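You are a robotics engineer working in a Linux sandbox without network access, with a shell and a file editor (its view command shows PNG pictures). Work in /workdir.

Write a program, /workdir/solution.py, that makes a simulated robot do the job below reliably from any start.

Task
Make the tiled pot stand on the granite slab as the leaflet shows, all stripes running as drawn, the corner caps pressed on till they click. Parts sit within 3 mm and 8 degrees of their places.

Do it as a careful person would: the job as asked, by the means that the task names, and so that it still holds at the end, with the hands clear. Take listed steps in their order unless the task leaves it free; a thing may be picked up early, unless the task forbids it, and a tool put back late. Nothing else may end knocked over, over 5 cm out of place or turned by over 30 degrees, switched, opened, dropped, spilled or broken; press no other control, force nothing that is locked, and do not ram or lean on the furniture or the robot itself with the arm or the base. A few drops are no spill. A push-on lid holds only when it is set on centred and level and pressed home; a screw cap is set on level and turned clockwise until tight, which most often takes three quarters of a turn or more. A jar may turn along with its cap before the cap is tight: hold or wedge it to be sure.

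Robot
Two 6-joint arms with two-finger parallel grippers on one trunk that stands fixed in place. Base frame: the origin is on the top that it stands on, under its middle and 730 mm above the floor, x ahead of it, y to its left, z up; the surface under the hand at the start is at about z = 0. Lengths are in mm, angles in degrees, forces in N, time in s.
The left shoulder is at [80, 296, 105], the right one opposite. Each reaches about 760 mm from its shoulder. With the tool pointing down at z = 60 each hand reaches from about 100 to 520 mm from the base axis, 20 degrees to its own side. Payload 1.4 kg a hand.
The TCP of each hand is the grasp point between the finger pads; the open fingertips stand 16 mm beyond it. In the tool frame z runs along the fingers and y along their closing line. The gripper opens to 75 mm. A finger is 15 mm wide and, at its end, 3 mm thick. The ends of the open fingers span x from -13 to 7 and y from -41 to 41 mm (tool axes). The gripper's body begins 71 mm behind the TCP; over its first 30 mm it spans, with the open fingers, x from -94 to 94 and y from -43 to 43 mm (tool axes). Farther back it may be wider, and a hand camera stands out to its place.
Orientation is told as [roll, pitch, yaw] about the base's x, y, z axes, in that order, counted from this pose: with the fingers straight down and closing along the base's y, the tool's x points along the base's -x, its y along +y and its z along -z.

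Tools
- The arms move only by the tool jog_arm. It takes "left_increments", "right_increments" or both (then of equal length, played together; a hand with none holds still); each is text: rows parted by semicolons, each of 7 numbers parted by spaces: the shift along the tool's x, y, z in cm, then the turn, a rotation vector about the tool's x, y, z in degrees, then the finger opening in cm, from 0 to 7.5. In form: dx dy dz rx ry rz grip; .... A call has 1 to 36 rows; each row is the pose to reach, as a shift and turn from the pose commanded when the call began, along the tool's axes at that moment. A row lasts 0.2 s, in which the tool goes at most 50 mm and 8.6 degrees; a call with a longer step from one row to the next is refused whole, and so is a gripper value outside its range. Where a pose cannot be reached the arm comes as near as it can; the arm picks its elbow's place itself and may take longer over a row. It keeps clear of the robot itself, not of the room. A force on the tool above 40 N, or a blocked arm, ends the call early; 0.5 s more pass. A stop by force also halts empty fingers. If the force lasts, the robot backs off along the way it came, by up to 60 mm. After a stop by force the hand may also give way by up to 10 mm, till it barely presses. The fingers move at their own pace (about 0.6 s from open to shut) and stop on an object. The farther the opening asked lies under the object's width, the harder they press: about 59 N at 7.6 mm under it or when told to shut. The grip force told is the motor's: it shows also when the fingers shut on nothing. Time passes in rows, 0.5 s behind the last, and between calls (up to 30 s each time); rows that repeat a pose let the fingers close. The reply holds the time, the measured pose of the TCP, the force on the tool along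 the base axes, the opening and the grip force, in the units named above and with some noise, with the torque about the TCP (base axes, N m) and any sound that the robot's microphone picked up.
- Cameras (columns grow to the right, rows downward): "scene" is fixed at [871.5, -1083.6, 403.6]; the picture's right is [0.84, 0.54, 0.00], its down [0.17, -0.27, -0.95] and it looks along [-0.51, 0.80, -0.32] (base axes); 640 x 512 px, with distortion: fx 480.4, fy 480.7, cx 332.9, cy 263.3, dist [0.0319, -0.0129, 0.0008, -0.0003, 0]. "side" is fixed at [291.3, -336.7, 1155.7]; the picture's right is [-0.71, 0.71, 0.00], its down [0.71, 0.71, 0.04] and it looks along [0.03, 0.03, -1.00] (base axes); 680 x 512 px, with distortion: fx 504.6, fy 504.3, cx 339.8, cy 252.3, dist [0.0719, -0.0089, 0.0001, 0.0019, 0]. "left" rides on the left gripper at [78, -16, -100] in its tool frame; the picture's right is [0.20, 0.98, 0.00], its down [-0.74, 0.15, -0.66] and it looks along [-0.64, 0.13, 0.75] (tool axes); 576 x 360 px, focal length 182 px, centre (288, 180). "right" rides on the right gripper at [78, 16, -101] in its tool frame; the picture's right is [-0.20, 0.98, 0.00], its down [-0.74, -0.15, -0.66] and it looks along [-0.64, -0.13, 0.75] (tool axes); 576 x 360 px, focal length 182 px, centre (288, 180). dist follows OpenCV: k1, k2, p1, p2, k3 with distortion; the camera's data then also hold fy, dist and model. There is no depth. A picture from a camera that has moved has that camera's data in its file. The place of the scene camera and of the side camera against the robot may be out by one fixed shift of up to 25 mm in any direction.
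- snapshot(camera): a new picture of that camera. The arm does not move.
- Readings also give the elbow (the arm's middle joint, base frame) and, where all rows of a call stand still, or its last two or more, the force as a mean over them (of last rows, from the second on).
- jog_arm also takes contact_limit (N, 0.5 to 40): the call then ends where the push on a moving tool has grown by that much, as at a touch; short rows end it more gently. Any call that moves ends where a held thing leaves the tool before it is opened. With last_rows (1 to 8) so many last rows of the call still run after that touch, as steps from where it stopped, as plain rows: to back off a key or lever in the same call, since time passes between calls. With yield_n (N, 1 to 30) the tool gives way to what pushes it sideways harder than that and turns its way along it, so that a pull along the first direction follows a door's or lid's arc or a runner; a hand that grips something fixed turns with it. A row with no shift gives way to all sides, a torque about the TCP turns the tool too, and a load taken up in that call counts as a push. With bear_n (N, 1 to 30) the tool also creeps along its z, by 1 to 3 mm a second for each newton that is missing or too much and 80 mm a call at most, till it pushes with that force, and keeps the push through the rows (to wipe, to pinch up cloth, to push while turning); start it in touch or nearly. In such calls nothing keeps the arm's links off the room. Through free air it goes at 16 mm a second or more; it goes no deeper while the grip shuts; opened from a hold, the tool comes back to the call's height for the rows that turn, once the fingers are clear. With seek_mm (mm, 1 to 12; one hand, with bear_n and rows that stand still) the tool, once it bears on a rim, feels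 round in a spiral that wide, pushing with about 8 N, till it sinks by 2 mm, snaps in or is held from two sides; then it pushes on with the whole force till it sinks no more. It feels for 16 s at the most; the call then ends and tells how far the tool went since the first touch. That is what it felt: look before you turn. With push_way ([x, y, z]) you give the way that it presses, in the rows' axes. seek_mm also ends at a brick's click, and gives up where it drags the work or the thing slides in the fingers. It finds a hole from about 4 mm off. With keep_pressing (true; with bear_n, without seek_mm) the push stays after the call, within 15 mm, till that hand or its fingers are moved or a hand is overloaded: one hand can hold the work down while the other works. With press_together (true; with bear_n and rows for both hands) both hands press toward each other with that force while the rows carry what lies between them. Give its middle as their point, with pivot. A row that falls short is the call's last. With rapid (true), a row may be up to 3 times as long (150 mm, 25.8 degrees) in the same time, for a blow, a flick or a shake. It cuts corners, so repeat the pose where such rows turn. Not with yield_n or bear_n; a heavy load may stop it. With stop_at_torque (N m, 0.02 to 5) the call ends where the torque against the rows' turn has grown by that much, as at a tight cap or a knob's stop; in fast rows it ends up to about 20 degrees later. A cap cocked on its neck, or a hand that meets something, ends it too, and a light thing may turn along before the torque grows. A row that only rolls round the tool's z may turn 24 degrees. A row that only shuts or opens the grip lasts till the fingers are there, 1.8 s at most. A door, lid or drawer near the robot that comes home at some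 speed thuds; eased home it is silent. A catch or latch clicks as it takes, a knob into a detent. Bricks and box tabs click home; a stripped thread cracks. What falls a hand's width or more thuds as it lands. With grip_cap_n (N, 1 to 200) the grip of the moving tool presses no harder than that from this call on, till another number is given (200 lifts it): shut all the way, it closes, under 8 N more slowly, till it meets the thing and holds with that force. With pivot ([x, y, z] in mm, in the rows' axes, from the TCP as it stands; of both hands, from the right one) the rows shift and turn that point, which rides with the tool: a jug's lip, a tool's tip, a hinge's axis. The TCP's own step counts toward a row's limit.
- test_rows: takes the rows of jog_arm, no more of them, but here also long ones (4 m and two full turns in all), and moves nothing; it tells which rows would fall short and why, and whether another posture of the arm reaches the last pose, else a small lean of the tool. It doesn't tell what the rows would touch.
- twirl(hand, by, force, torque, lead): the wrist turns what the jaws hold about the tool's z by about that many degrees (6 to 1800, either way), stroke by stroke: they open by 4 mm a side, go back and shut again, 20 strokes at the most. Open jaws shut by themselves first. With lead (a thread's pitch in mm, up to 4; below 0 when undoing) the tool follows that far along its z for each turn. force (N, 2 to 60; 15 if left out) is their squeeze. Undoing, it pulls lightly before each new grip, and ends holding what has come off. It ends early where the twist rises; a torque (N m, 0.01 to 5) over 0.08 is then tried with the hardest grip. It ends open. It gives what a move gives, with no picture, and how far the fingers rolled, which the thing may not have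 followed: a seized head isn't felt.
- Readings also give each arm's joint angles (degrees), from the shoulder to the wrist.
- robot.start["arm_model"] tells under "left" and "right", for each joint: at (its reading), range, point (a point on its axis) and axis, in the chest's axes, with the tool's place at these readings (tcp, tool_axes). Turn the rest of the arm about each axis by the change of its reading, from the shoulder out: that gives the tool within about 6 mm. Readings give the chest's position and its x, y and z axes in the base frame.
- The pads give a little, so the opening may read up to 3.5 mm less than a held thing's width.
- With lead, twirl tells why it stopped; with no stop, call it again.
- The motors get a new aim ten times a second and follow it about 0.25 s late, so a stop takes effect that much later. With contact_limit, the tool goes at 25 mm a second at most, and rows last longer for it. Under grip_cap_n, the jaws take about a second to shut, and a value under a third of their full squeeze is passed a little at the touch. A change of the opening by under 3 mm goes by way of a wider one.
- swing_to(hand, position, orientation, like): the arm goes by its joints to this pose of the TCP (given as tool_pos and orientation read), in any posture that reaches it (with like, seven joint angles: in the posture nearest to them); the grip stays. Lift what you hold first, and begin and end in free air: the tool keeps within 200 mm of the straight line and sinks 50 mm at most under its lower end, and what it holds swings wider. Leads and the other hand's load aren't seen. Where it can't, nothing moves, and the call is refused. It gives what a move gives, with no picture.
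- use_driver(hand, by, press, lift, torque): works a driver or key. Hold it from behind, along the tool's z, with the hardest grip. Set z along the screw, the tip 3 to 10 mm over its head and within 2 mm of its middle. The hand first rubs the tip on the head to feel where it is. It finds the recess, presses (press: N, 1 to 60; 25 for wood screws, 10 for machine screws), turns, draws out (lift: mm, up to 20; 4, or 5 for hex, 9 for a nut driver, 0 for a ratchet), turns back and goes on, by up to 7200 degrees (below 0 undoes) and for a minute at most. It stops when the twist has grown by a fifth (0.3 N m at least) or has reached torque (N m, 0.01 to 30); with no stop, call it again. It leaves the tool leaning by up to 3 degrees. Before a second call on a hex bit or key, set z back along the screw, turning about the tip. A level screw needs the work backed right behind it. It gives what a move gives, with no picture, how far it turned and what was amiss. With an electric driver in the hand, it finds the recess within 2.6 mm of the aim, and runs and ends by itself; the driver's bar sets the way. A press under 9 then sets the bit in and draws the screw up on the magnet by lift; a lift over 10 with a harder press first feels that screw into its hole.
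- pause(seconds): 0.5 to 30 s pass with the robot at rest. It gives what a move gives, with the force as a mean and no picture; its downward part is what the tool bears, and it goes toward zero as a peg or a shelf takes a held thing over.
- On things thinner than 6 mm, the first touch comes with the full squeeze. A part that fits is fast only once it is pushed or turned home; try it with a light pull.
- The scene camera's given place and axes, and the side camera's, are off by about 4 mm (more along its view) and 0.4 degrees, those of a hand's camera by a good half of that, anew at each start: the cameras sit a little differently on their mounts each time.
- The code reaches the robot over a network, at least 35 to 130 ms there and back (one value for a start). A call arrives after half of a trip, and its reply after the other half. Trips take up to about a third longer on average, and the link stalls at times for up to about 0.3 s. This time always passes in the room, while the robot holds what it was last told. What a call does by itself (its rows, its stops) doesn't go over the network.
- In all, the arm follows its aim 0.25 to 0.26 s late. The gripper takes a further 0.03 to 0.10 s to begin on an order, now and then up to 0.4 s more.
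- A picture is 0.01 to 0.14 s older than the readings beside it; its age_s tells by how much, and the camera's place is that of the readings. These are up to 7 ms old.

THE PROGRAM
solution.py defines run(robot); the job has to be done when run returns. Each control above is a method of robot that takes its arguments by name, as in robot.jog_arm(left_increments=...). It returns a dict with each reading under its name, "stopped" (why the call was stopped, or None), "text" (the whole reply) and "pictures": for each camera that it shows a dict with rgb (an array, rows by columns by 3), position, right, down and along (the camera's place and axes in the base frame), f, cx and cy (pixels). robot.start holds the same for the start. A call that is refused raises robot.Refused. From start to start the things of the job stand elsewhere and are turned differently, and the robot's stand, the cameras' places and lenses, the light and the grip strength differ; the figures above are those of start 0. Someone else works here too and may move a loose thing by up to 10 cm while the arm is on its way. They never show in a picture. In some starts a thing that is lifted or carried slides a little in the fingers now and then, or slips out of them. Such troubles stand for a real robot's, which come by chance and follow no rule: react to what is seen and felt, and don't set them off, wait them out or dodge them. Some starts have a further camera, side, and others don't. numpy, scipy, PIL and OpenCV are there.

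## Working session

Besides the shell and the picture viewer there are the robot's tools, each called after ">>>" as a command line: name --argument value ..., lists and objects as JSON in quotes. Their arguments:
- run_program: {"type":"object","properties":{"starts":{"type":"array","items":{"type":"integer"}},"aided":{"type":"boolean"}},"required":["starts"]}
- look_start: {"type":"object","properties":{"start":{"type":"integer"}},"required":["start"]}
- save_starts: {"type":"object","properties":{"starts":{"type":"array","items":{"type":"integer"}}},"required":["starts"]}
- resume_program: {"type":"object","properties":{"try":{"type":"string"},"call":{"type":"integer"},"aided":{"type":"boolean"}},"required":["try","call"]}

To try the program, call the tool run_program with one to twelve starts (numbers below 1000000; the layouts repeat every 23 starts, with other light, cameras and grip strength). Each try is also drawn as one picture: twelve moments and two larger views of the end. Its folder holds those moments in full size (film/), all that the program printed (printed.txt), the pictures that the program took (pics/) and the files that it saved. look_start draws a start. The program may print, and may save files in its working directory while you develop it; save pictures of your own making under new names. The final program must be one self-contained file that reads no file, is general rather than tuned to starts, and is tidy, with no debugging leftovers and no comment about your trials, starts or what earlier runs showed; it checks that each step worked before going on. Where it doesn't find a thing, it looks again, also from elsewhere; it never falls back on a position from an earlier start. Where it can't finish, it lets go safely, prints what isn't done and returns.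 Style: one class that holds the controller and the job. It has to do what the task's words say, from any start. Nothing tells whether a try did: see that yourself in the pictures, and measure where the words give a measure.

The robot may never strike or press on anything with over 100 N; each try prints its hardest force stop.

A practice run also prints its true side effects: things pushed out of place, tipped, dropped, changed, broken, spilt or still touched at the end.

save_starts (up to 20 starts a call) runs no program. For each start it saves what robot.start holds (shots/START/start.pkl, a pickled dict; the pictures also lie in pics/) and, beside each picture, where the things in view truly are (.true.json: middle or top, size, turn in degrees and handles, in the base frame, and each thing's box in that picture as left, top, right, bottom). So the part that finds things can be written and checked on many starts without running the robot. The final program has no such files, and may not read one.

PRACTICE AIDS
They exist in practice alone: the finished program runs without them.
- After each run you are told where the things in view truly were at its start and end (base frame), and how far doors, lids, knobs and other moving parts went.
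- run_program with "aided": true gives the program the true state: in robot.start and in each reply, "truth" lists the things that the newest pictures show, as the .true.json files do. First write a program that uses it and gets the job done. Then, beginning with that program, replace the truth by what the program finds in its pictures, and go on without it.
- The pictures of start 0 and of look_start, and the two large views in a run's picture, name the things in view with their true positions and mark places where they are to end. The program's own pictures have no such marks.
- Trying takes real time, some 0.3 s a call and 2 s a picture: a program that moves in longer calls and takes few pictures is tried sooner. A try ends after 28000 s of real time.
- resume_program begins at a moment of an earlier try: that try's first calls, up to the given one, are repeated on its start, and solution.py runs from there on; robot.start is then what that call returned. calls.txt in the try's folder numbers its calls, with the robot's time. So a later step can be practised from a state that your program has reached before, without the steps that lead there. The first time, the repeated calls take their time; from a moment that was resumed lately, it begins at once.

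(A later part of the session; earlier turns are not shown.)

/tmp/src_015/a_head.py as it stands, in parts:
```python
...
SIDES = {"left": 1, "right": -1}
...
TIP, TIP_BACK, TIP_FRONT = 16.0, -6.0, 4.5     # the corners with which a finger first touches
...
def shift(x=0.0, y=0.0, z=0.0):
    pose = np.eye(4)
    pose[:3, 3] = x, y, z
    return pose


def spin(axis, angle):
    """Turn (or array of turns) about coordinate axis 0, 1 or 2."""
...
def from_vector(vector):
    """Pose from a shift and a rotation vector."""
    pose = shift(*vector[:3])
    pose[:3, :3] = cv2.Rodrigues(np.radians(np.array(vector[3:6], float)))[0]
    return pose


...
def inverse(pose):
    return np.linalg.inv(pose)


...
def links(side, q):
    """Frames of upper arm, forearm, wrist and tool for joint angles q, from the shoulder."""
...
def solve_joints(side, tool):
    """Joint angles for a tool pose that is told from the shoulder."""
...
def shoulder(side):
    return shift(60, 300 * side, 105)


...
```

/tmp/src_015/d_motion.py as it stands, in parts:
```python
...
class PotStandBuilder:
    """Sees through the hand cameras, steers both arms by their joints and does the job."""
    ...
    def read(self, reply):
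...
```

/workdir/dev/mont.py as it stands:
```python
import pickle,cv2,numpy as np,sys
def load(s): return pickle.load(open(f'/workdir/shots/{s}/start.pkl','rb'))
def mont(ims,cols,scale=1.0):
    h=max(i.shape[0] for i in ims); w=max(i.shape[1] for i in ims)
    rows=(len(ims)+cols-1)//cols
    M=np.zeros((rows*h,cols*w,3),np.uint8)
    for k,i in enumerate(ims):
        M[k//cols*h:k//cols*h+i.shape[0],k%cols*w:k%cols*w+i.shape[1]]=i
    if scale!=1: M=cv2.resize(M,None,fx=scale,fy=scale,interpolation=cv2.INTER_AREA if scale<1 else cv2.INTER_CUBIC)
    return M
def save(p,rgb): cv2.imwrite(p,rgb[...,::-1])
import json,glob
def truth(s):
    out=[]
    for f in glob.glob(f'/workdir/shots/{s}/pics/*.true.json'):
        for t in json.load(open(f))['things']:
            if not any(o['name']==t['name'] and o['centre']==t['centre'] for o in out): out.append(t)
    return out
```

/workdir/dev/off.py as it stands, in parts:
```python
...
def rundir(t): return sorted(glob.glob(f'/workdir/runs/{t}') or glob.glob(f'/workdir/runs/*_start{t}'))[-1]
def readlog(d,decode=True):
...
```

```bash
cd /workdir/dev; cat rep/*.txt; cat > t64.py <<'E'
from off import *
import off; off.debug=lambda *a:0
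# command / rest pairs
def pairs(d):
    L=readlog(d,False);j=PotStandBuilder.__new__(PotStandBuilder)
    j.arms=[Record(name=n,side=s,held=None) for n,s in SIDES.items()];j.clicks=0
    j.read(L[0][2]);cmd={a.name:None for a in j.arms};out={a.name:[] for a in j.arms};last={}
    for i,(n,k,r) in enumerate(L[1:],1):
        if isinstance(r,str) or n=='snapshot': continue
        j.read(r)
        for a in j.arms:
            if n=='swing_to' and k['hand']==a.name:
                T=shift(*k['position']);T[:3,:3]=Rotation.from_euler('xyz',k['orientation'],degrees=True).as_matrix()
                cmd[a.name]=inverse(shoulder(a.side))@T@spin(1,180);last[a.name]=None
            elif n=='jog_arm' and a.name+'_increments' in k:
                if r['stopped'] or 'bear_n' in k or any('reach' in x for x in r) or cmd[a.name] is None: cmd[a.name]=None;continue
                rows=np.array([[float(x) for x in row.split()] for row in k[a.name+'_increments'].split(';')])
                P=np.array([cmd[a.name]]+[cmd[a.name]@from_vector(np.r_[x[:3]*10,x[3:6]]) for x in rows]);cmd[a.name]=P[-1]
                Q=solve_joints(a.side,P)
                tail=Q[-1]-Q[max(0,len(Q)-5)]
                nxt=L[i+1][0] if i+1<len(L) else None
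                q=a.q.copy()
                if nxt=='pause': j.read(L[i+1][2]);q=a.q.copy()
                z=(shoulder(a.side)@links(a.side,q)[3]@shift(z=TIP))[2,3]
                out[a.name].append((i,Q[-1],q,tail,a.force.copy(),z,a.opening))
    return out
if __name__=='__main__':
  D={}
  for s in (69,70,71,72,73,74,76,77,78,80,81,85):
    D[s]=pairs(rundir(f'015_start{s}'))
  pickle.dump(D,open('lagdata.pkl','wb'))
E
python3 t64.py; python3 - <<'E'
from off import *
D=pickle.load(open('lagdata.pkl','rb'))
def feats(q):
    p=np.radians(np.cumsum(q[:,1:4],axis=1));w=np.sin(p[:,2]);f=np.sin(p[:,1]-.24)+.3*w
    return np.stack([0*w,1.3*np.sin(p[:,0])+f,f,w,np.cos(np.radians(q[:,4]))*np.cos(p[:,2]),0*w],1)
for s,o in D.items():
  for n,R in o.items():
    R=[r for r in R if r[5]>35 and r[2][2]>45]
    if len(R)<40: continue
    C,Q,T=(np.array([r[k] for r in R]) for k in (1,2,3));G=feats(Q);line=f'{s} {n[0]} {len(R):3d} '
    for k in range(6):
        m=np.abs(T[:,k])>0.8
        A=np.c_[np.sign(T[m,k]),np.ones(m.sum()),G[m,k]];y=(C-Q)[m,k]
        w=np.ones(len(y))
        for _ in range(5):
            x=np.linalg.lstsq(A*w[:,None]+0,y*w,rcond=None)[0];e=y-A@x;w=1/np.sqrt(1+(e/.15)**2)
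        line+=f'| {x[0]:.2f} {x[1]:5.2f} {x[2]:5.2f} ~{np.median(np.abs(e))*1.5:.2f} '
    print(line)
E
```

```text
Stopped: one edge strip could not be found or put in its place
Not done: 1 x edge strip not in place
Not done: 1 x centre tile not in place
Not done: 4 x grey tile not in place
Not done: 4 x cream tile not in place
69 312 313 67
70 527 528 154
71 395 396 129
72 722 723 203
73 389 390 131
Stopped: one edge strip could not be found or put in its place
Not done: 2 x edge strip not in place
Not done: 1 x centre tile not in place
Not done: 4 x grey tile not in place
Not done: 4 x cream tile not in place
74 351 352 81
Stopped: one edge strip could not be found or put in its place
Not done: 1 x edge strip not in place
Not done: 1 x centre tile not in place
Not done: 4 x grey tile not in place
Not done: 4 x cream tile not in place
76 331 332 56
77 444 445 136
Stopped: one corner cap could not be found or put in its place
Not done: 1 x corner cap not in place
Not done: 4 x edge strip not in place
Not done: 1 x centre tile not in place
Not done: 4 x grey tile not in place
Not done: 4 x cream tile not in place
78 294 295 64
Stopped: one grey tile could not be found or put in its place
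Not done: 1 x grey tile not in place
Not done: 4 x cream tile not in place
80 494 495 107
81 405 406 134
85 418 419 132
69 r  69 | 0.29  0.01  0.00 ~0.10 | 0.94  0.64 -0.44 ~0.18 | 0.58  0.24 -0.39 ~0.28 | 0.53  0.11  0.00 ~0.24 | 0.54  0.00 -0.21 ~0.13 | 0.37  0.02  0.00 ~0.15 
70 l 106 | 0.20 -0.02  0.00 ~0.10 | 0.77  0.32 -0.40 ~0.18 | 0.57 -0.48  0.35 ~0.23 | 0.50 -0.08  0.09 ~0.26 | 0.53 -0.06  0.33 ~0.14 | 0.44  0.04  0.00 ~0.15 
71 l  44 | 0.34 -0.05  0.00 ~0.19 | 0.73 -0.17  0.12 ~0.32 | 0.58  0.31 -0.29 ~0.29 | 0.67 -0.19  0.25 ~0.25 | 0.63 -0.01  0.26 ~0.11 | 0.44 -0.02  0.00 ~0.26 
71 r  68 | 0.26  0.00  0.00 ~0.13 | 0.78 -0.24  0.07 ~0.25 | 0.51  2.23 -2.30 ~0.31 | 0.51  0.06 -0.20 ~0.25 | 0.42 -0.05  0.79 ~0.16 | 0.50  0.02  0.00 ~0.21 
72 r 129 | 0.30 -0.01  0.00 ~0.09 | 0.78  0.20 -0.20 ~0.30 | 0.55 -0.77  0.53 ~0.29 | 0.58  0.07 -0.04 ~0.26 | 0.49  0.02  0.12 ~0.14 | 0.36  0.01  0.00 ~0.18 
73 l  44 | 0.28  0.03  0.00 ~0.13 | 0.67  0.11 -0.18 ~0.21 | 0.51  0.25 -0.24 ~0.36 | 0.57 -0.02 -0.53 ~0.25 | 0.46 -0.05  0.24 ~0.10 | 0.52  0.07  0.00 ~0.20 
73 r  65 | 0.20 -0.02  0.00 ~0.16 | 0.71 -0.28  0.09 ~0.25 | 0.65  0.70 -0.79 ~0.25 | 0.75 -0.03  0.16 ~0.22 | 0.52  0.01  0.19 ~0.15 | 0.49 -0.02  0.00 ~0.15 
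74 r  67 | 0.27 -0.02  0.00 ~0.09 | 0.74  0.53 -0.58 ~0.18 | 0.49 -0.70  0.59 ~0.28 | 0.77  0.01 -0.02 ~0.31 | 0.48  0.02  0.03 ~0.12 | 0.49  0.01  0.00 ~0.25 
76 r  87 | 0.28 -0.01  0.00 ~0.18 | 0.56  0.01 -0.03 ~0.20 | 0.57 -0.08 -0.06 ~0.22 | 0.52  0.02  0.06 ~0.23 | 0.43  0.01  0.20 ~0.12 | 0.33  0.02  0.00 ~0.22 
77 l  84 | 0.23 -0.04  0.00 ~0.12 | 0.83  0.44 -0.33 ~0.29 | 0.55 -0.20  0.05 ~0.28 | 0.68  0.08 -0.27 ~0.21 | 0.55 -0.06 -0.29 ~0.13 | 0.42 -0.02  0.00 ~0.14 
78 r  49 | 0.27 -0.05  0.00 ~0.15 | 0.67  0.10 -0.11 ~0.32 | 0.52 -0.17  0.21 ~0.27 | 0.53  0.09 -0.27 ~0.21 | 0.59 -0.02 -0.31 ~0.24 | 0.55  0.07  0.00 ~0.28 
80 l 113 | 0.27  0.00  0.00 ~0.17 | 0.73  0.28 -0.30 ~0.28 | 0.48 -0.46  0.38 ~0.33 | 0.56  0.07 -0.47 ~0.29 | 0.58 -0.02 -0.15 ~0.16 | 0.43  0.01  0.00 ~0.21 
81 l  77 | 0.29 -0.01  0.00 ~0.20 | 0.73  0.23 -0.31 ~0.27 | 0.54  0.87 -0.86 ~0.29 | 0.54 -0.01 -0.11 ~0.22 | 0.54 -0.01 -0.06 ~0.11 | 0.42 -0.00  0.00 ~0.18 
85 r  81 | 0.27 -0.02  0.00 ~0.10 | 0.63  0.27 -0.33 ~0.22 | 0.51  0.51 -0.59 ~0.29 | 0.58  0.08 -0.09 ~0.24 | 0.54  0.01 -0.02 ~0.13 | 0.38 -0.01  0.00 ~0.15 
```

```bash
cd /workdir/dev; wc -l src/*.py; cat src/a_head.py
```

```text
   495 src/a_head.py
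   381 src/b_vision.py
   213 src/d_motion.py
   288 src/e_look.py
   166 src/f_plan.py
   411 src/g_work.py
     4 src/h_run.py
  1958 total
"""Assembles the tiled pot stand: corner caps, edge strips, centre tile, grey tiles, cream tiles.

Lengths are in mm, angles in degrees.  Poses are 4 x 4 matrices; a part's frame lies in the
middle of its underside, with x along its stripes or its length.
"""
import itertools
from contextlib import suppress
from functools import lru_cache
from types import SimpleNamespace as Record

import cv2
import numpy as np
from scipy.spatial.transform import Rotation

cv2.setNumThreads(1)

# ---------------------------------------------------------------------------- the kit
SLAB_HALF, SLAB_BOTTOM, SLAB_TOP, PIN_TOP = 102.0, 3.0, 16.0, 24.0
PITCH, RIDGE, BEVEL = 52.0, 5.6, 0.6
RIB = ((1.4, 0), (1.4, 2.9), (0, RIDGE))        # half of a rib's section, as (side, height)
BORDER, DOWEL, HOLE_RADIUS = 89.5, 50.0, 3.4
THICKNESS = 11.0
STEPS = ("cap", "strip", "centre", "grey", "cream")
NAMES = {"cap": "corner cap", "strip": "edge strip", "centre": "centre tile",
         "grey": "grey tile", "cream": "cream tile"}
TILES = ("centre", "grey", "cream")
HALF = {"cap": (9.0, 9.0), "strip": (78.0, 9.0), "centre": (24.0, 24.0),
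        "grey": (24.0, 24.0), "cream": (24.0, 24.0)}
# One quarter of the pattern as (x, y, direction); the rest follows by quarter turns.
QUARTER = {"cap": (BORDER, BORDER, 0), "strip": (0, BORDER, 0), "centre": (0, 0, 0),
           "grey": (0, PITCH, 0), "cream": (PITCH, PITCH, 0)}
# The tiles' bands from the middle outward, as (outer limit, brightness).
BANDS = {"centre": ((6.6, .45), (9.8, 1), (15.15, .45), (19.45, 1), (24, .45)),
         "grey": ((2.7, .35), (7.65, .5), (14.6, 1), (18.65, .5), (21.1, .8), (24, .5)),
         "cream": ((3.85, .55), (8.9, 1), (11, .8), (14.55, 1), (20.15, .65), (24, 1))}
TABLE_SHADE = 0.3
# Each kind's range of warmth and of brightness against the table.
COLOURS = {"cap": (0.15, 1, 0.6, 9), "strip": (0.05, 0.5, 0.5, 1.6), "centre": (0, 0.5, 1.2, 9),
           "grey": (-0.12, 0.12, 1.2, 9), "cream": (-0.05, 0.25, 1.4, 9)}
LEAFLET_HALF, LEAFLET_LENGTH, LEAFLET_LEAN, WALL_GAP = 210.0, 297.0, 60.0, 145.0

# ---------------------------------------------------------------------------- the robot
SIDES = {"left": 1, "right": -1}
JOINT_MIN = np.array([-148, -88, 16, -88, 2, -118.0])
JOINT_MAX = np.array([173, 118, 175, 88, 178, 118.0])
FRICTION = np.array([0.25, 0.65, 0.6, 0.55, 0.55, 0.38])     # lag of a sliding joint
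# An arm's model: joint offsets, sag, shift and turn of its foot, shift and turn of its camera.
MODEL = np.array([0.0] * 6 + [0, 0.3, 0.6, 0.45, -0.43, 0] + [0, 0, 0, 0, -0.6, 0] + [0] * 6)
MODEL_SPREAD = np.array([1.5, 1.5, 2, 3, 3, 2, 0.01, 0.15, 0.6, 0.3, 0.2, 0.01,
                         12, 8, 5, 0.5, 0.6, 0.3, 0.7, 0.7, 0.7, 0.3, 0.3, 0.3])
FOLDED = np.array([35, -10, 105, 84, 90, 0.0])
PARKED = np.array([12, -16, 62, 80, 90, 0.0])     # with the hand high above the other's way
STRETCHED = 70.0                                # elbow angle under which the hand settles late
OPEN = 75.0
CARRY_HEIGHT = 48.0
EASY_REACH, FULL_REACH = 490.0, 830.0           # from a shoulder to a part
RUN_UP = 11.0                                   # from the fingertips to a part that they shove
PATIENCE = 24                                   # steps without a part put in its place
TILTS = (0, 12, -12, 22, -24, 31, -33, 39)      # of the fingers about their closing line
DEPTH = {"cap": 7.0, "strip": 6.5, "centre": 5.8, "grey": 5.8, "cream": 5.3}     # of the grip
TIP, TIP_BACK, TIP_FRONT = 16.0, -6.0, 4.5     # the corners with which a finger first touches
FOCUS, MIDDLE, PICTURE = 181.8, np.array([287.5, 179.5]), (360, 576)
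# A finger's sections from tip to root as (z, x of its back, x of its front, thickness).
FINGER = ((14, -6.5, 5.7, 2.8), (-13, -27.3, 5.7, 7.7), (-47, -49, 5.7, 22), (-66, -63, 10, 24))
# Balls (x, y, z, radius) that cover upper arm, forearm, wrist and gripper in their frames.
BALLS = tuple(np.array(balls, float) for balls in (
    [(0, 0, z, 48) for z in (0, 66, 132, 198, 264)],
    [(-30, 0, 25, 45)] + [(-60, 0, z, 40) for z in (65, 110, 155, 200)],
    [(0, 0, 0, 44), (0, 0, 74, 42)],
    [(-44, 0, -125, 38), (35, 0, -118, 22), (80, 0, -106, 24)]
    + [(x, y, -84, 26) for x in (-12, -70) for y in (-24, 24)]))
# The left gripper and an arm's foot with the room that the robot keeps round them.
GUARDED = np.array([(-44, 0, -125, 38), (35, -8, -118, 22), (76, -16, -128, 24)]
                   + [(x, y, -77, 26) for x in (-12, -68) for y in (-43, 0, 43)], float)
FOOT = np.array([41, 112, 35.0])
# Balls that cover the mast and the arms' feet.
TRUNK = np.array([(0, 0, 25, 52), (0, 0, 70, 46)] + [(-z / 4, 0, 110 + z, 42) for z in range(0, 500, 40)]
                 + [(60, y, z, 44) for y in (300, -300) for z in (10, 55)], float)

# Colour channels in which an edge is brighter on a known side.
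LIGHT, BRASS, ANY = np.full(3, 1 / 3), np.array([0.55, 0, -0.85]), np.zeros(3)


# ---------------------------------------------------------------------------- geometry
def shift(x=0.0, y=0.0, z=0.0):
    pose = np.eye(4)
    pose[:3, 3] = x, y, z
    return pose


def spin(axis, angle):
    """Turn (or array of turns) about coordinate axis 0, 1 or 2."""
    angle = np.radians(angle)
    pose = np.zeros(np.shape(angle) + (4, 4))
    i, j = (axis + 1) % 3, (axis + 2) % 3
    pose[..., axis, axis] = pose[..., 3, 3] = 1
    pose[..., i, i] = pose[..., j, j] = np.cos(angle)
    pose[..., j, i] = np.sin(angle)
    pose[..., i, j] = -pose[..., j, i]
    return pose


def flat(x, y, yaw, z=0.0):
    return shift(x, y, z) @ spin(2, yaw)


def heading(pose):
    return np.degrees(np.arctan2(pose[..., 1, 0], pose[..., 0, 0]))


def lean(pose):
    return np.degrees(np.arccos(np.clip(pose[2, 2], -1, 1)))


def levelled(pose, z):
    return flat(pose[0, 3], pose[1, 3], heading(pose), z)


def from_vector(vector):
    """Pose from a shift and a rotation vector."""
    pose = shift(*vector[:3])
    pose[:3, :3] = cv2.Rodrigues(np.radians(np.array(vector[3:6], float)))[0]
    return pose


def to_vector(pose):
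    turn = Rotation.from_matrix(pose[..., :3, :3]).as_rotvec(degrees=True)
    return np.concatenate([pose[..., :3, 3], turn], axis=-1)


def inverse(pose):
    return np.linalg.inv(pose)


def carry(pose, points):
    """Points of a frame (or of an array of frames) in its parent's coordinates."""
    return points @ np.swapaxes(pose[..., :3, :3], -1, -2) + pose[..., None, :3, 3]


def length(vectors):
    return np.sqrt(np.sum(np.square(vectors), axis=-1))


def wrap(angle, period=360.0):
    return (angle + period / 2) % period - period / 2


def box_distance(points, pose, half):
    """Signed distance of points from a box that stands on the xy plane of its frame."""
    out = np.abs(carry(inverse(pose), points) - (0, 0, half[2])) - half
    return length(np.maximum(out, 0)) + np.minimum(out.max(axis=-1), 0)


def segment_distance(points, start, end):
    along = end - start
    part = np.clip(np.sum((points - start) * along, -1) / np.sum(along * along, -1), 0, 1)
    return length(points - start - part[..., None] * along)


def leaflet_distance(points, leaflet):
    """Signed distance from the leaning leaflet and the wall behind it.

    The leaflet's frame lies in the middle of its foot, with x toward the wall.
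    """
    x, y, z = np.moveaxis(carry(inverse(leaflet), points), -1, 0)
    slope = np.radians(LEAFLET_LEAN)
    front = z * np.cos(slope) - x * np.sin(slope)
    beside = np.maximum(np.abs(y) - LEAFLET_HALF, z - LEAFLET_LENGTH * np.sin(slope))
    return np.minimum(np.maximum(front, beside), WALL_GAP - x)


def half_size(kind):
    return np.array([*HALF[kind], THICKNESS / 2])


def outline(kind):
    """Points round the underside of a part."""
    x, y = HALF[kind]
    return np.array([(a, b, 0) for a in np.linspace(-x, x, 2 + int(x // 16)) for b in (-y, 0, y)])


def overlap(first, second):
    """Whether two parts claim the same piece of table."""
    return any(box_distance(carry(a.pose, 0.8 * outline(a.kind) + (0, 0, THICKNESS / 2)), b.pose,
                            half_size(b.kind)).min() < 0
               for a, b in ((first, second), (second, first)))


def loose_part(kind, pose, sharpness=0.6, inserted=False):
    """A part that is not yet known to be in its place, and how sharply it has been seen."""
    return Record(kind=kind, pose=pose, sharpness=sharpness, inserted=inserted, nudges=0)


def width(kind):
    return 2 * HALF[kind][1]


# ---------------------------------------------------------------------------- kinematics
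def links(side, q):
    """Frames of upper arm, forearm, wrist and tool for joint angles q, from the shoulder."""
    q = np.moveaxis(np.asarray(q, float), -1, 0)
    upper = spin(2, -side * q[0]) @ shift(x=20) @ spin(1, q[1])
    fore = upper @ shift(z=264) @ spin(1, q[2])
    wrist = fore @ shift(x=-60, z=245) @ spin(1, q[3])
    tool = (wrist @ shift(z=74) @ spin(0, side * (90 - q[4])) @ spin(2, -side * q[5])
            @ shift(x=44, z=166.3))
    return upper, fore, wrist, tool


def to_polar(q):
    """Joint angles with the three pitch joints told as wrist radius, height and pitch."""
    upper, fore = np.radians(q[..., 1]), np.radians(q[..., 1] + q[..., 2])
    polar = np.array(q, float)
    polar[..., 1] = 264 * np.sin(upper) + 245 * np.sin(fore) - 60 * np.cos(fore)
    polar[..., 2] = 264 * np.cos(upper) + 245 * np.cos(fore) + 60 * np.sin(fore)
    polar[..., 3] = q[..., 1:4].sum(axis=-1)
    return polar


def from_polar(polar):
    """The inverse of to_polar; not a number where the wrist is out of reach."""
    radius, height, fore = polar[..., 1], polar[..., 2], np.hypot(60, 245)
    cosine = (radius ** 2 + height ** 2 - 264 ** 2 - fore ** 2) / (2 * 264 * fore)
    bend = np.arccos(np.where(np.abs(cosine) < 1.01, np.clip(cosine, -1, 1), np.nan))
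    q = np.array(polar, float)
    q[..., 1] = np.degrees(np.arctan2(radius, height)
                           - np.arctan2(fore * np.sin(bend), 264 + fore * np.cos(bend)))
    q[..., 2] = np.degrees(bend + np.arctan2(60, 245))
    q[..., 3] = polar[..., 3] - q[..., 1] - q[..., 2]
    return q


def solve_joints(side, tool):
    """Joint angles for a tool pose that is told from the shoulder."""
    hub = (tool @ shift(x=-44, z=-166.3))[..., :3, 3]
    azimuth = np.degrees(np.arctan2(hub[..., 1], hub[..., 0]))
    axes = spin(2, -azimuth) @ tool
    pitch = np.arctan2(axes[..., 0, 2], axes[..., 2, 2]) % (2 * np.pi)
    return from_polar(np.stack([
        -side * azimuth, length(hub[..., :2]) - 20 - 74 * np.sin(pitch),
        hub[..., 2] - 74 * np.cos(pitch), np.degrees(pitch),
        90 + side * np.degrees(np.arcsin(np.clip(axes[..., 1, 2], -1, 1))),
        -side * np.degrees(np.arctan2(axes[..., 1, 0], axes[..., 1, 1]))], axis=-1))


def joint_room(q):
    """Degrees to the nearest joint limit; negative where out of range or reach."""
    return np.nan_to_num(np.minimum(q - JOINT_MIN, JOINT_MAX - q).min(axis=-1), nan=-99)


def joint_errors(q, model):
    """What the joints truly stand beyond their readings: offsets and sag under weight."""
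    pitch = np.radians(np.cumsum(q[..., 1:4], axis=-1))
    wrist = np.sin(pitch[..., 2])
    fore = np.sin(pitch[..., 1] - 0.24) + 0.3 * wrist
    sag = np.stack([0 * wrist, 1.3 * np.sin(pitch[..., 0]) + fore, fore, wrist,
                    np.cos(np.radians(q[..., 4])) * np.cos(pitch[..., 2]), 0 * wrist], axis=-1)
    return model[:6] + model[6:12] * sag


def camera_mount(side):
    axes = np.array([[0.2029 * side, -0.7385, -0.6429], [0.9792, 0.1531 * side, 0.1332 * side],
                     [0.0, -0.6566, 0.7543]])
    mount = shift(78.14, -16.25 * side, -100.66)
    mount[:3, :3] = Rotation.from_matrix(axes).as_matrix()
    return mount


def shoulder(side):
    return shift(60, 300 * side, 105)


def reached(arm, q):
    """Where the links of an arm truly are when its joints read q."""
    return [arm.base @ frame for frame in links(arm.side, q + joint_errors(q, arm.model))]


def tool_pose(arm, q):
    return reached(arm, q)[3]


def joints_for(arm, pose):
    """The readings at which the tool truly has this pose."""
    true = solve_joints(arm.side, inverse(arm.base) @ pose)
    return true - joint_errors(true - joint_errors(true, arm.model), arm.model)


def set_model(arm, model):
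    arm.model = model
    arm.base = shoulder(arm.side) @ from_vector(model[12:18])
    arm.mount = shift(z=TIP) @ from_vector(model[18:24]) @ shift(z=-TIP) @ arm.finger_mount


def lookout_postures():
    """An even spread of postures from which a hand camera overlooks the table."""
    low, high = (-125, 190, 170, 130, 65, -112), (100, 480, 330, 190, 115, 112)
    postures = from_polar(np.random.default_rng(0).uniform(low, high, (5500, 6)))
    tips = shoulder(1) @ links(1, postures)[3] @ shift(z=TIP)
    return postures[(joint_room(postures) > 3) & (tips[:, 2, 3] > 85)]


def finger_corners(opening):
    """Corners in the tool frame, by finger, section and corner."""
    return np.array([[[(x, sign * (opening / 2 + y), z) for x in (back, front) for y in (0, thick)]
                      for z, back, front, thick in FINGER] for sign in (1, -1)])


def arm_balls(arm, q):
    """Centres and radii of the balls that cover an arm but for its fingers."""
    balls = [part.copy() for part in BALLS]
    balls[3][1:3, 1] = -arm.side * np.array([8, 16])
    centres = [carry(frame, part[:, :3]) for frame, part in zip(reached(arm, q), balls)]
    return np.concatenate(centres, axis=-2), np.concatenate(balls)[:, 3]


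def guard_room(side, q, opening):
    """How far a hand stays from its own upper arm and from the arms' feet."""
    upper, _, _, tool = links(side, q)
    tips = finger_corners(opening).reshape(-1, 3)
    centres = carry(tool, np.vstack([GUARDED[:, :3] * (1, side, 1), tips]))
    gaps = [segment_distance(centres, *np.moveaxis(carry(upper, BALLS[0][[0, -1], :3]), -2, 0)[..., None, :]) - 42]
    gaps += [box_distance(centres, shift(0, y, -105), FOOT) for y in (0, -600 * side)]
    return (np.min(gaps, axis=0) - np.r_[GUARDED[:, 3], np.zeros(len(tips))]).min(axis=-1)


def paced(side, path, step, turn):
    """Picks rows from a dense joint path so that the tool starts and stops softly."""
    tools = links(side, path)[3]
    moves = to_vector(inverse(tools[:-1]) @ tools[1:])
    effort = np.maximum(length(moves[:, :3]) / step, length(moves[:, 3:]) / turn) + 1e-9
    effort = np.r_[0, np.cumsum(effort)]
    speed = np.ones(int(effort[-1] + 3))
    speed[[1, -2]], speed[[0, -1]] = 0.7, 0.3
    marks = np.cumsum(speed) / speed.sum() * effort[-1]
    return np.stack([np.interp(marks, effort, joint) for joint in path.T], axis=1)


def between(corners, count=16):
    """A dense path of straight legs through the given corners."""
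    legs = [np.linspace(a, b, count, endpoint=False) for a, b in zip(corners, corners[1:])]
    return np.concatenate(legs + [[corners[-1]]])


def finger_skin(opening):
    """Points that lie densely on the fingers' long edges, in the tool frame."""
    corners = finger_corners(opening)
    edges = [np.linspace(corners[:, k], corners[:, k + 1], 5) for k in range(len(FINGER) - 1)]
    return np.reshape(edges, (-1, 3))


def symmetries(kind):
    """The turns that leave a part looking the same."""
    return spin(2, np.arange(0.0, 360, {"cap": 20, "centre": 90}.get(kind, 180)))


@lru_cache(None)
def grasps(kind):
    """The ways to hold a part: the tool's poses in its frame, and what each one costs."""
    poses, costs = [], []
    yaws = range(0, 360, {"cap": 20, "strip": 180}.get(kind, 90))
    for yaw, tilt, along in itertools.product(yaws, TILTS, (0, 28, -28, 62, -62)):
        if along and kind != "strip":
            continue
        tool = spin(2, yaw) @ spin(1, 180 - tilt)
        anchor = np.clip((TIP_BACK + TIP_FRONT) / 2 + tilt / 7.5, TIP_BACK, TIP_FRONT)
        tips = carry(tool, np.array([(x, 0, TIP) for x in (anchor, TIP_BACK, TIP_FRONT)]))
        height = THICKNESS - DEPTH[kind] - 0.045 * abs(tilt) - tips[:, 2].min()
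        poses.append(shift(along - tips[0, 0], -tips[0, 1], height) @ tool)
        costs.append((tilt / 22) ** 2 + (along / 30) ** 2)
    return np.array(poses), np.array(costs)


@lru_cache(None)
def pokes():
    """The ways to set the shut fingertips on the middle of a part, and what each one costs."""
    tilts = np.outer((20, 35, 46, 53, 58, 62), (1, -1)).ravel()
    ways = list(itertools.product(range(0, 360, 15), (0, *tilts)))
    poses = [shift(z=THICKNESS + FINGER[0][3] * abs(np.sin(np.radians(tilt))))
             @ spin(2, yaw) @ spin(0, tilt) @ spin(1, 180) @ shift(z=-TIP) for yaw, tilt in ways]
    return np.array(poses), np.array([(tilt / 15) ** 2 for _, tilt in ways])


# ---------------------------------------------------------------------------- pictures
def project(points):
    """Pixels of points in camera coordinates; points behind it land far outside."""
    depth = points[..., 2:]
    return np.where(depth > 5, points[..., :2] / np.maximum(depth, 5) * FOCUS + MIDDLE, -1e3)


def sample(image, pixels):
    pixels = np.clip(pixels, -1e3, 2e3).astype(np.float32)
    grid = pixels.reshape(len(pixels), -1, 2)
    values = cv2.remap(np.asarray(image, np.float32), grid, None, cv2.INTER_LINEAR)
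    return values.reshape(pixels.shape[:-1] + image.shape[2:])


def fill_hull(mask, pixels, value):
    hull = cv2.convexHull(np.clip(pixels, -3e3, 3e3).astype(np.float32))
    cv2.fillConvexPoly(mask, np.round(hull).astype(np.int32), value)


def straight_edge(start, end, dark_side, channel=LIGHT, spacing=3.0):
    """Samples of an edge, one per row: point, tangent, way to its dark side, channel."""
    start, end = np.array(start, float), np.array(end, float)
    count = max(2, int(length(end - start) / spacing) + 1)
    rest = np.r_[(end - start) / length(end - start), dark_side, channel]
    return np.c_[np.linspace(start, end, count), np.tile(rest, (count, 1))]


def round_edge(centre, radius, angles, outward, channel):
    way = np.c_[np.cos(angles), np.sin(angles), 0 * angles]
    return np.c_[centre + radius * way, np.cross((0, 0, 1), way), outward * way,
                 np.tile(channel, (len(angles), 1))]


def moved_edges(pose, edges):
    turn = pose[:3, :3].T
    return np.c_[carry(pose, edges[:, :3]), edges[:, 3:6] @ turn, edges[:, 6:9] @ turn,
                 edges[:, 9:]]


def hidden(eye, points, pose, half):
    """Which points a box hides from the eye."""
    local = inverse(pose @ shift(z=THICKNESS / 2))
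    start = carry(local, eye[None])
    ray = carry(local, points) - start
    ray[np.abs(ray) < 1e-9] = 1e-9
    near, far = (-half - start) / ray, (half - start) / ray
    enter, leave = np.minimum(near, far).max(axis=1), np.maximum(near, far).min(axis=1)
    return (enter < leave) & (enter < 1) & (leave > 0)


def find_edges(view, pose, edges, reach):
    """Looks across each edge sample for the true edge, up to reach pixels away.

    Returns the samples that can be seen, the pixels found, their normals and whether found.
    """
    points = carry(pose, edges[:, :3])
    pixels = project(points)
    seen = sample(view.clear, pixels) > 0.99
    if not seen.any():
        return edges[seen], pixels[seen], pixels[seen], seen[seen]
    edges, points, pixels = edges[seen], points[seen], pixels[seen]
    tangent = project(points + 0.1 * edges[:, 3:6] @ pose[:3, :3].T) - pixels
    tangent /= length(tangent)[:, None] + 1e-12
    normal = tangent[:, ::-1] * (-1, 1)
    dark = project(points + 0.1 * edges[:, 6:9] @ pose[:3, :3].T) - pixels
    normal *= np.where(np.sum(dark * normal, 1) < 0, -1, 1)[:, None]
    offsets = np.arange(-reach - 1, reach + 1.01, 0.5)
    track = pixels[:, None] + normal[:, None] * offsets[:, None]
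    tracks = track[:, None] + np.array([-0.8, 0, 0.8])[:, None, None] * tangent[:, None, None]
    profile = sample(view.image, tracks).mean(axis=1)
    step = profile[:, :-3] - profile[:, 3:]
    offsets = offsets[:-3] + 0.75
    grey = step.mean(axis=2)
    unsigned = np.sqrt(grey ** 2 + 2 * np.sum((step - grey[..., None]) ** 2, axis=2))
    strength = np.where(edges[:, 9:12].any(axis=1)[:, None],
                        np.einsum("nkc,nc->nk", step, edges[:, 9:12]), unsigned)
    peak = (strength[:, 1:-1] >= strength[:, :-2]) & (strength[:, 1:-1] > strength[:, 2:])
    rating = peak * strength[:, 1:-1] / (1 + (offsets[1:-1] / reach) ** 2)
    best, rows = rating.argmax(axis=1) + 1, np.arange(len(edges))
    before, top, after = (strength[rows, best + k] for k in (-1, 0, 1))
    fine = np.clip(0.5 * (after - before) / np.maximum(2 * top - before - after, 1e-6), -1, 1)
    found = (rating.max(axis=1) > 0) & (top > 4)
    return edges, pixels + normal * (offsets[best] + 0.5 * fine)[:, None], normal, found


def fit_pose(view, prior, samples, spread, reaches=(5, 3, 2, 1.5), start=None):
    """Refines a thing's pose in the camera's frame so that its edges meet the picture's.

    spread is how far the pose may change, along and about the thing's own axes.  Blur moves
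    all edges alike toward their dark side; that swell is found along with the pose.
    """
    stiffness = np.diag(1 / np.square(np.r_[spread, 0.1]))
    pose, swell = prior if start is None else start, 0.0
    for reach in reaches:
        edges, pixels, normal, found = find_edges(view, pose, samples, reach)
        if found.sum() < 6:
            return Record(pose=prior, count=0, share=0.0)
        points, pixels, normal = edges[found, :3], pixels[found], normal[found]
        for scale in (reach / 2, reach / 3, reach / 4):
            seen = carry(pose, points)
            miss = np.sum((project(seen) - pixels) * normal, axis=1) + swell
            slope = np.c_[normal, -np.sum(normal * seen[:, :2], 1) / seen[:, 2]]
            slope = slope * FOCUS / seen[:, 2:] @ pose[:3, :3]
            jacobian = np.c_[slope, np.radians(np.cross(points, slope)), np.ones(len(miss))]
            weighted = jacobian.T / (1 + (miss / scale) ** 2) / 0.5 ** 2
            information = weighted @ jacobian + stiffness
            pull = weighted @ miss + stiffness @ np.r_[to_vector(inverse(prior) @ pose), swell]
            change = -np.linalg.solve(information, pull)
            pose, swell = pose @ from_vector(change), swell + change[6]
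    found[found] = np.abs(miss) < 0.8
    view.swell = swell  #dbg
    return Record(pose=pose, count=found.sum(), share=found.mean(), edges=edges, met=found,
                  information=information[:6, :6])
```

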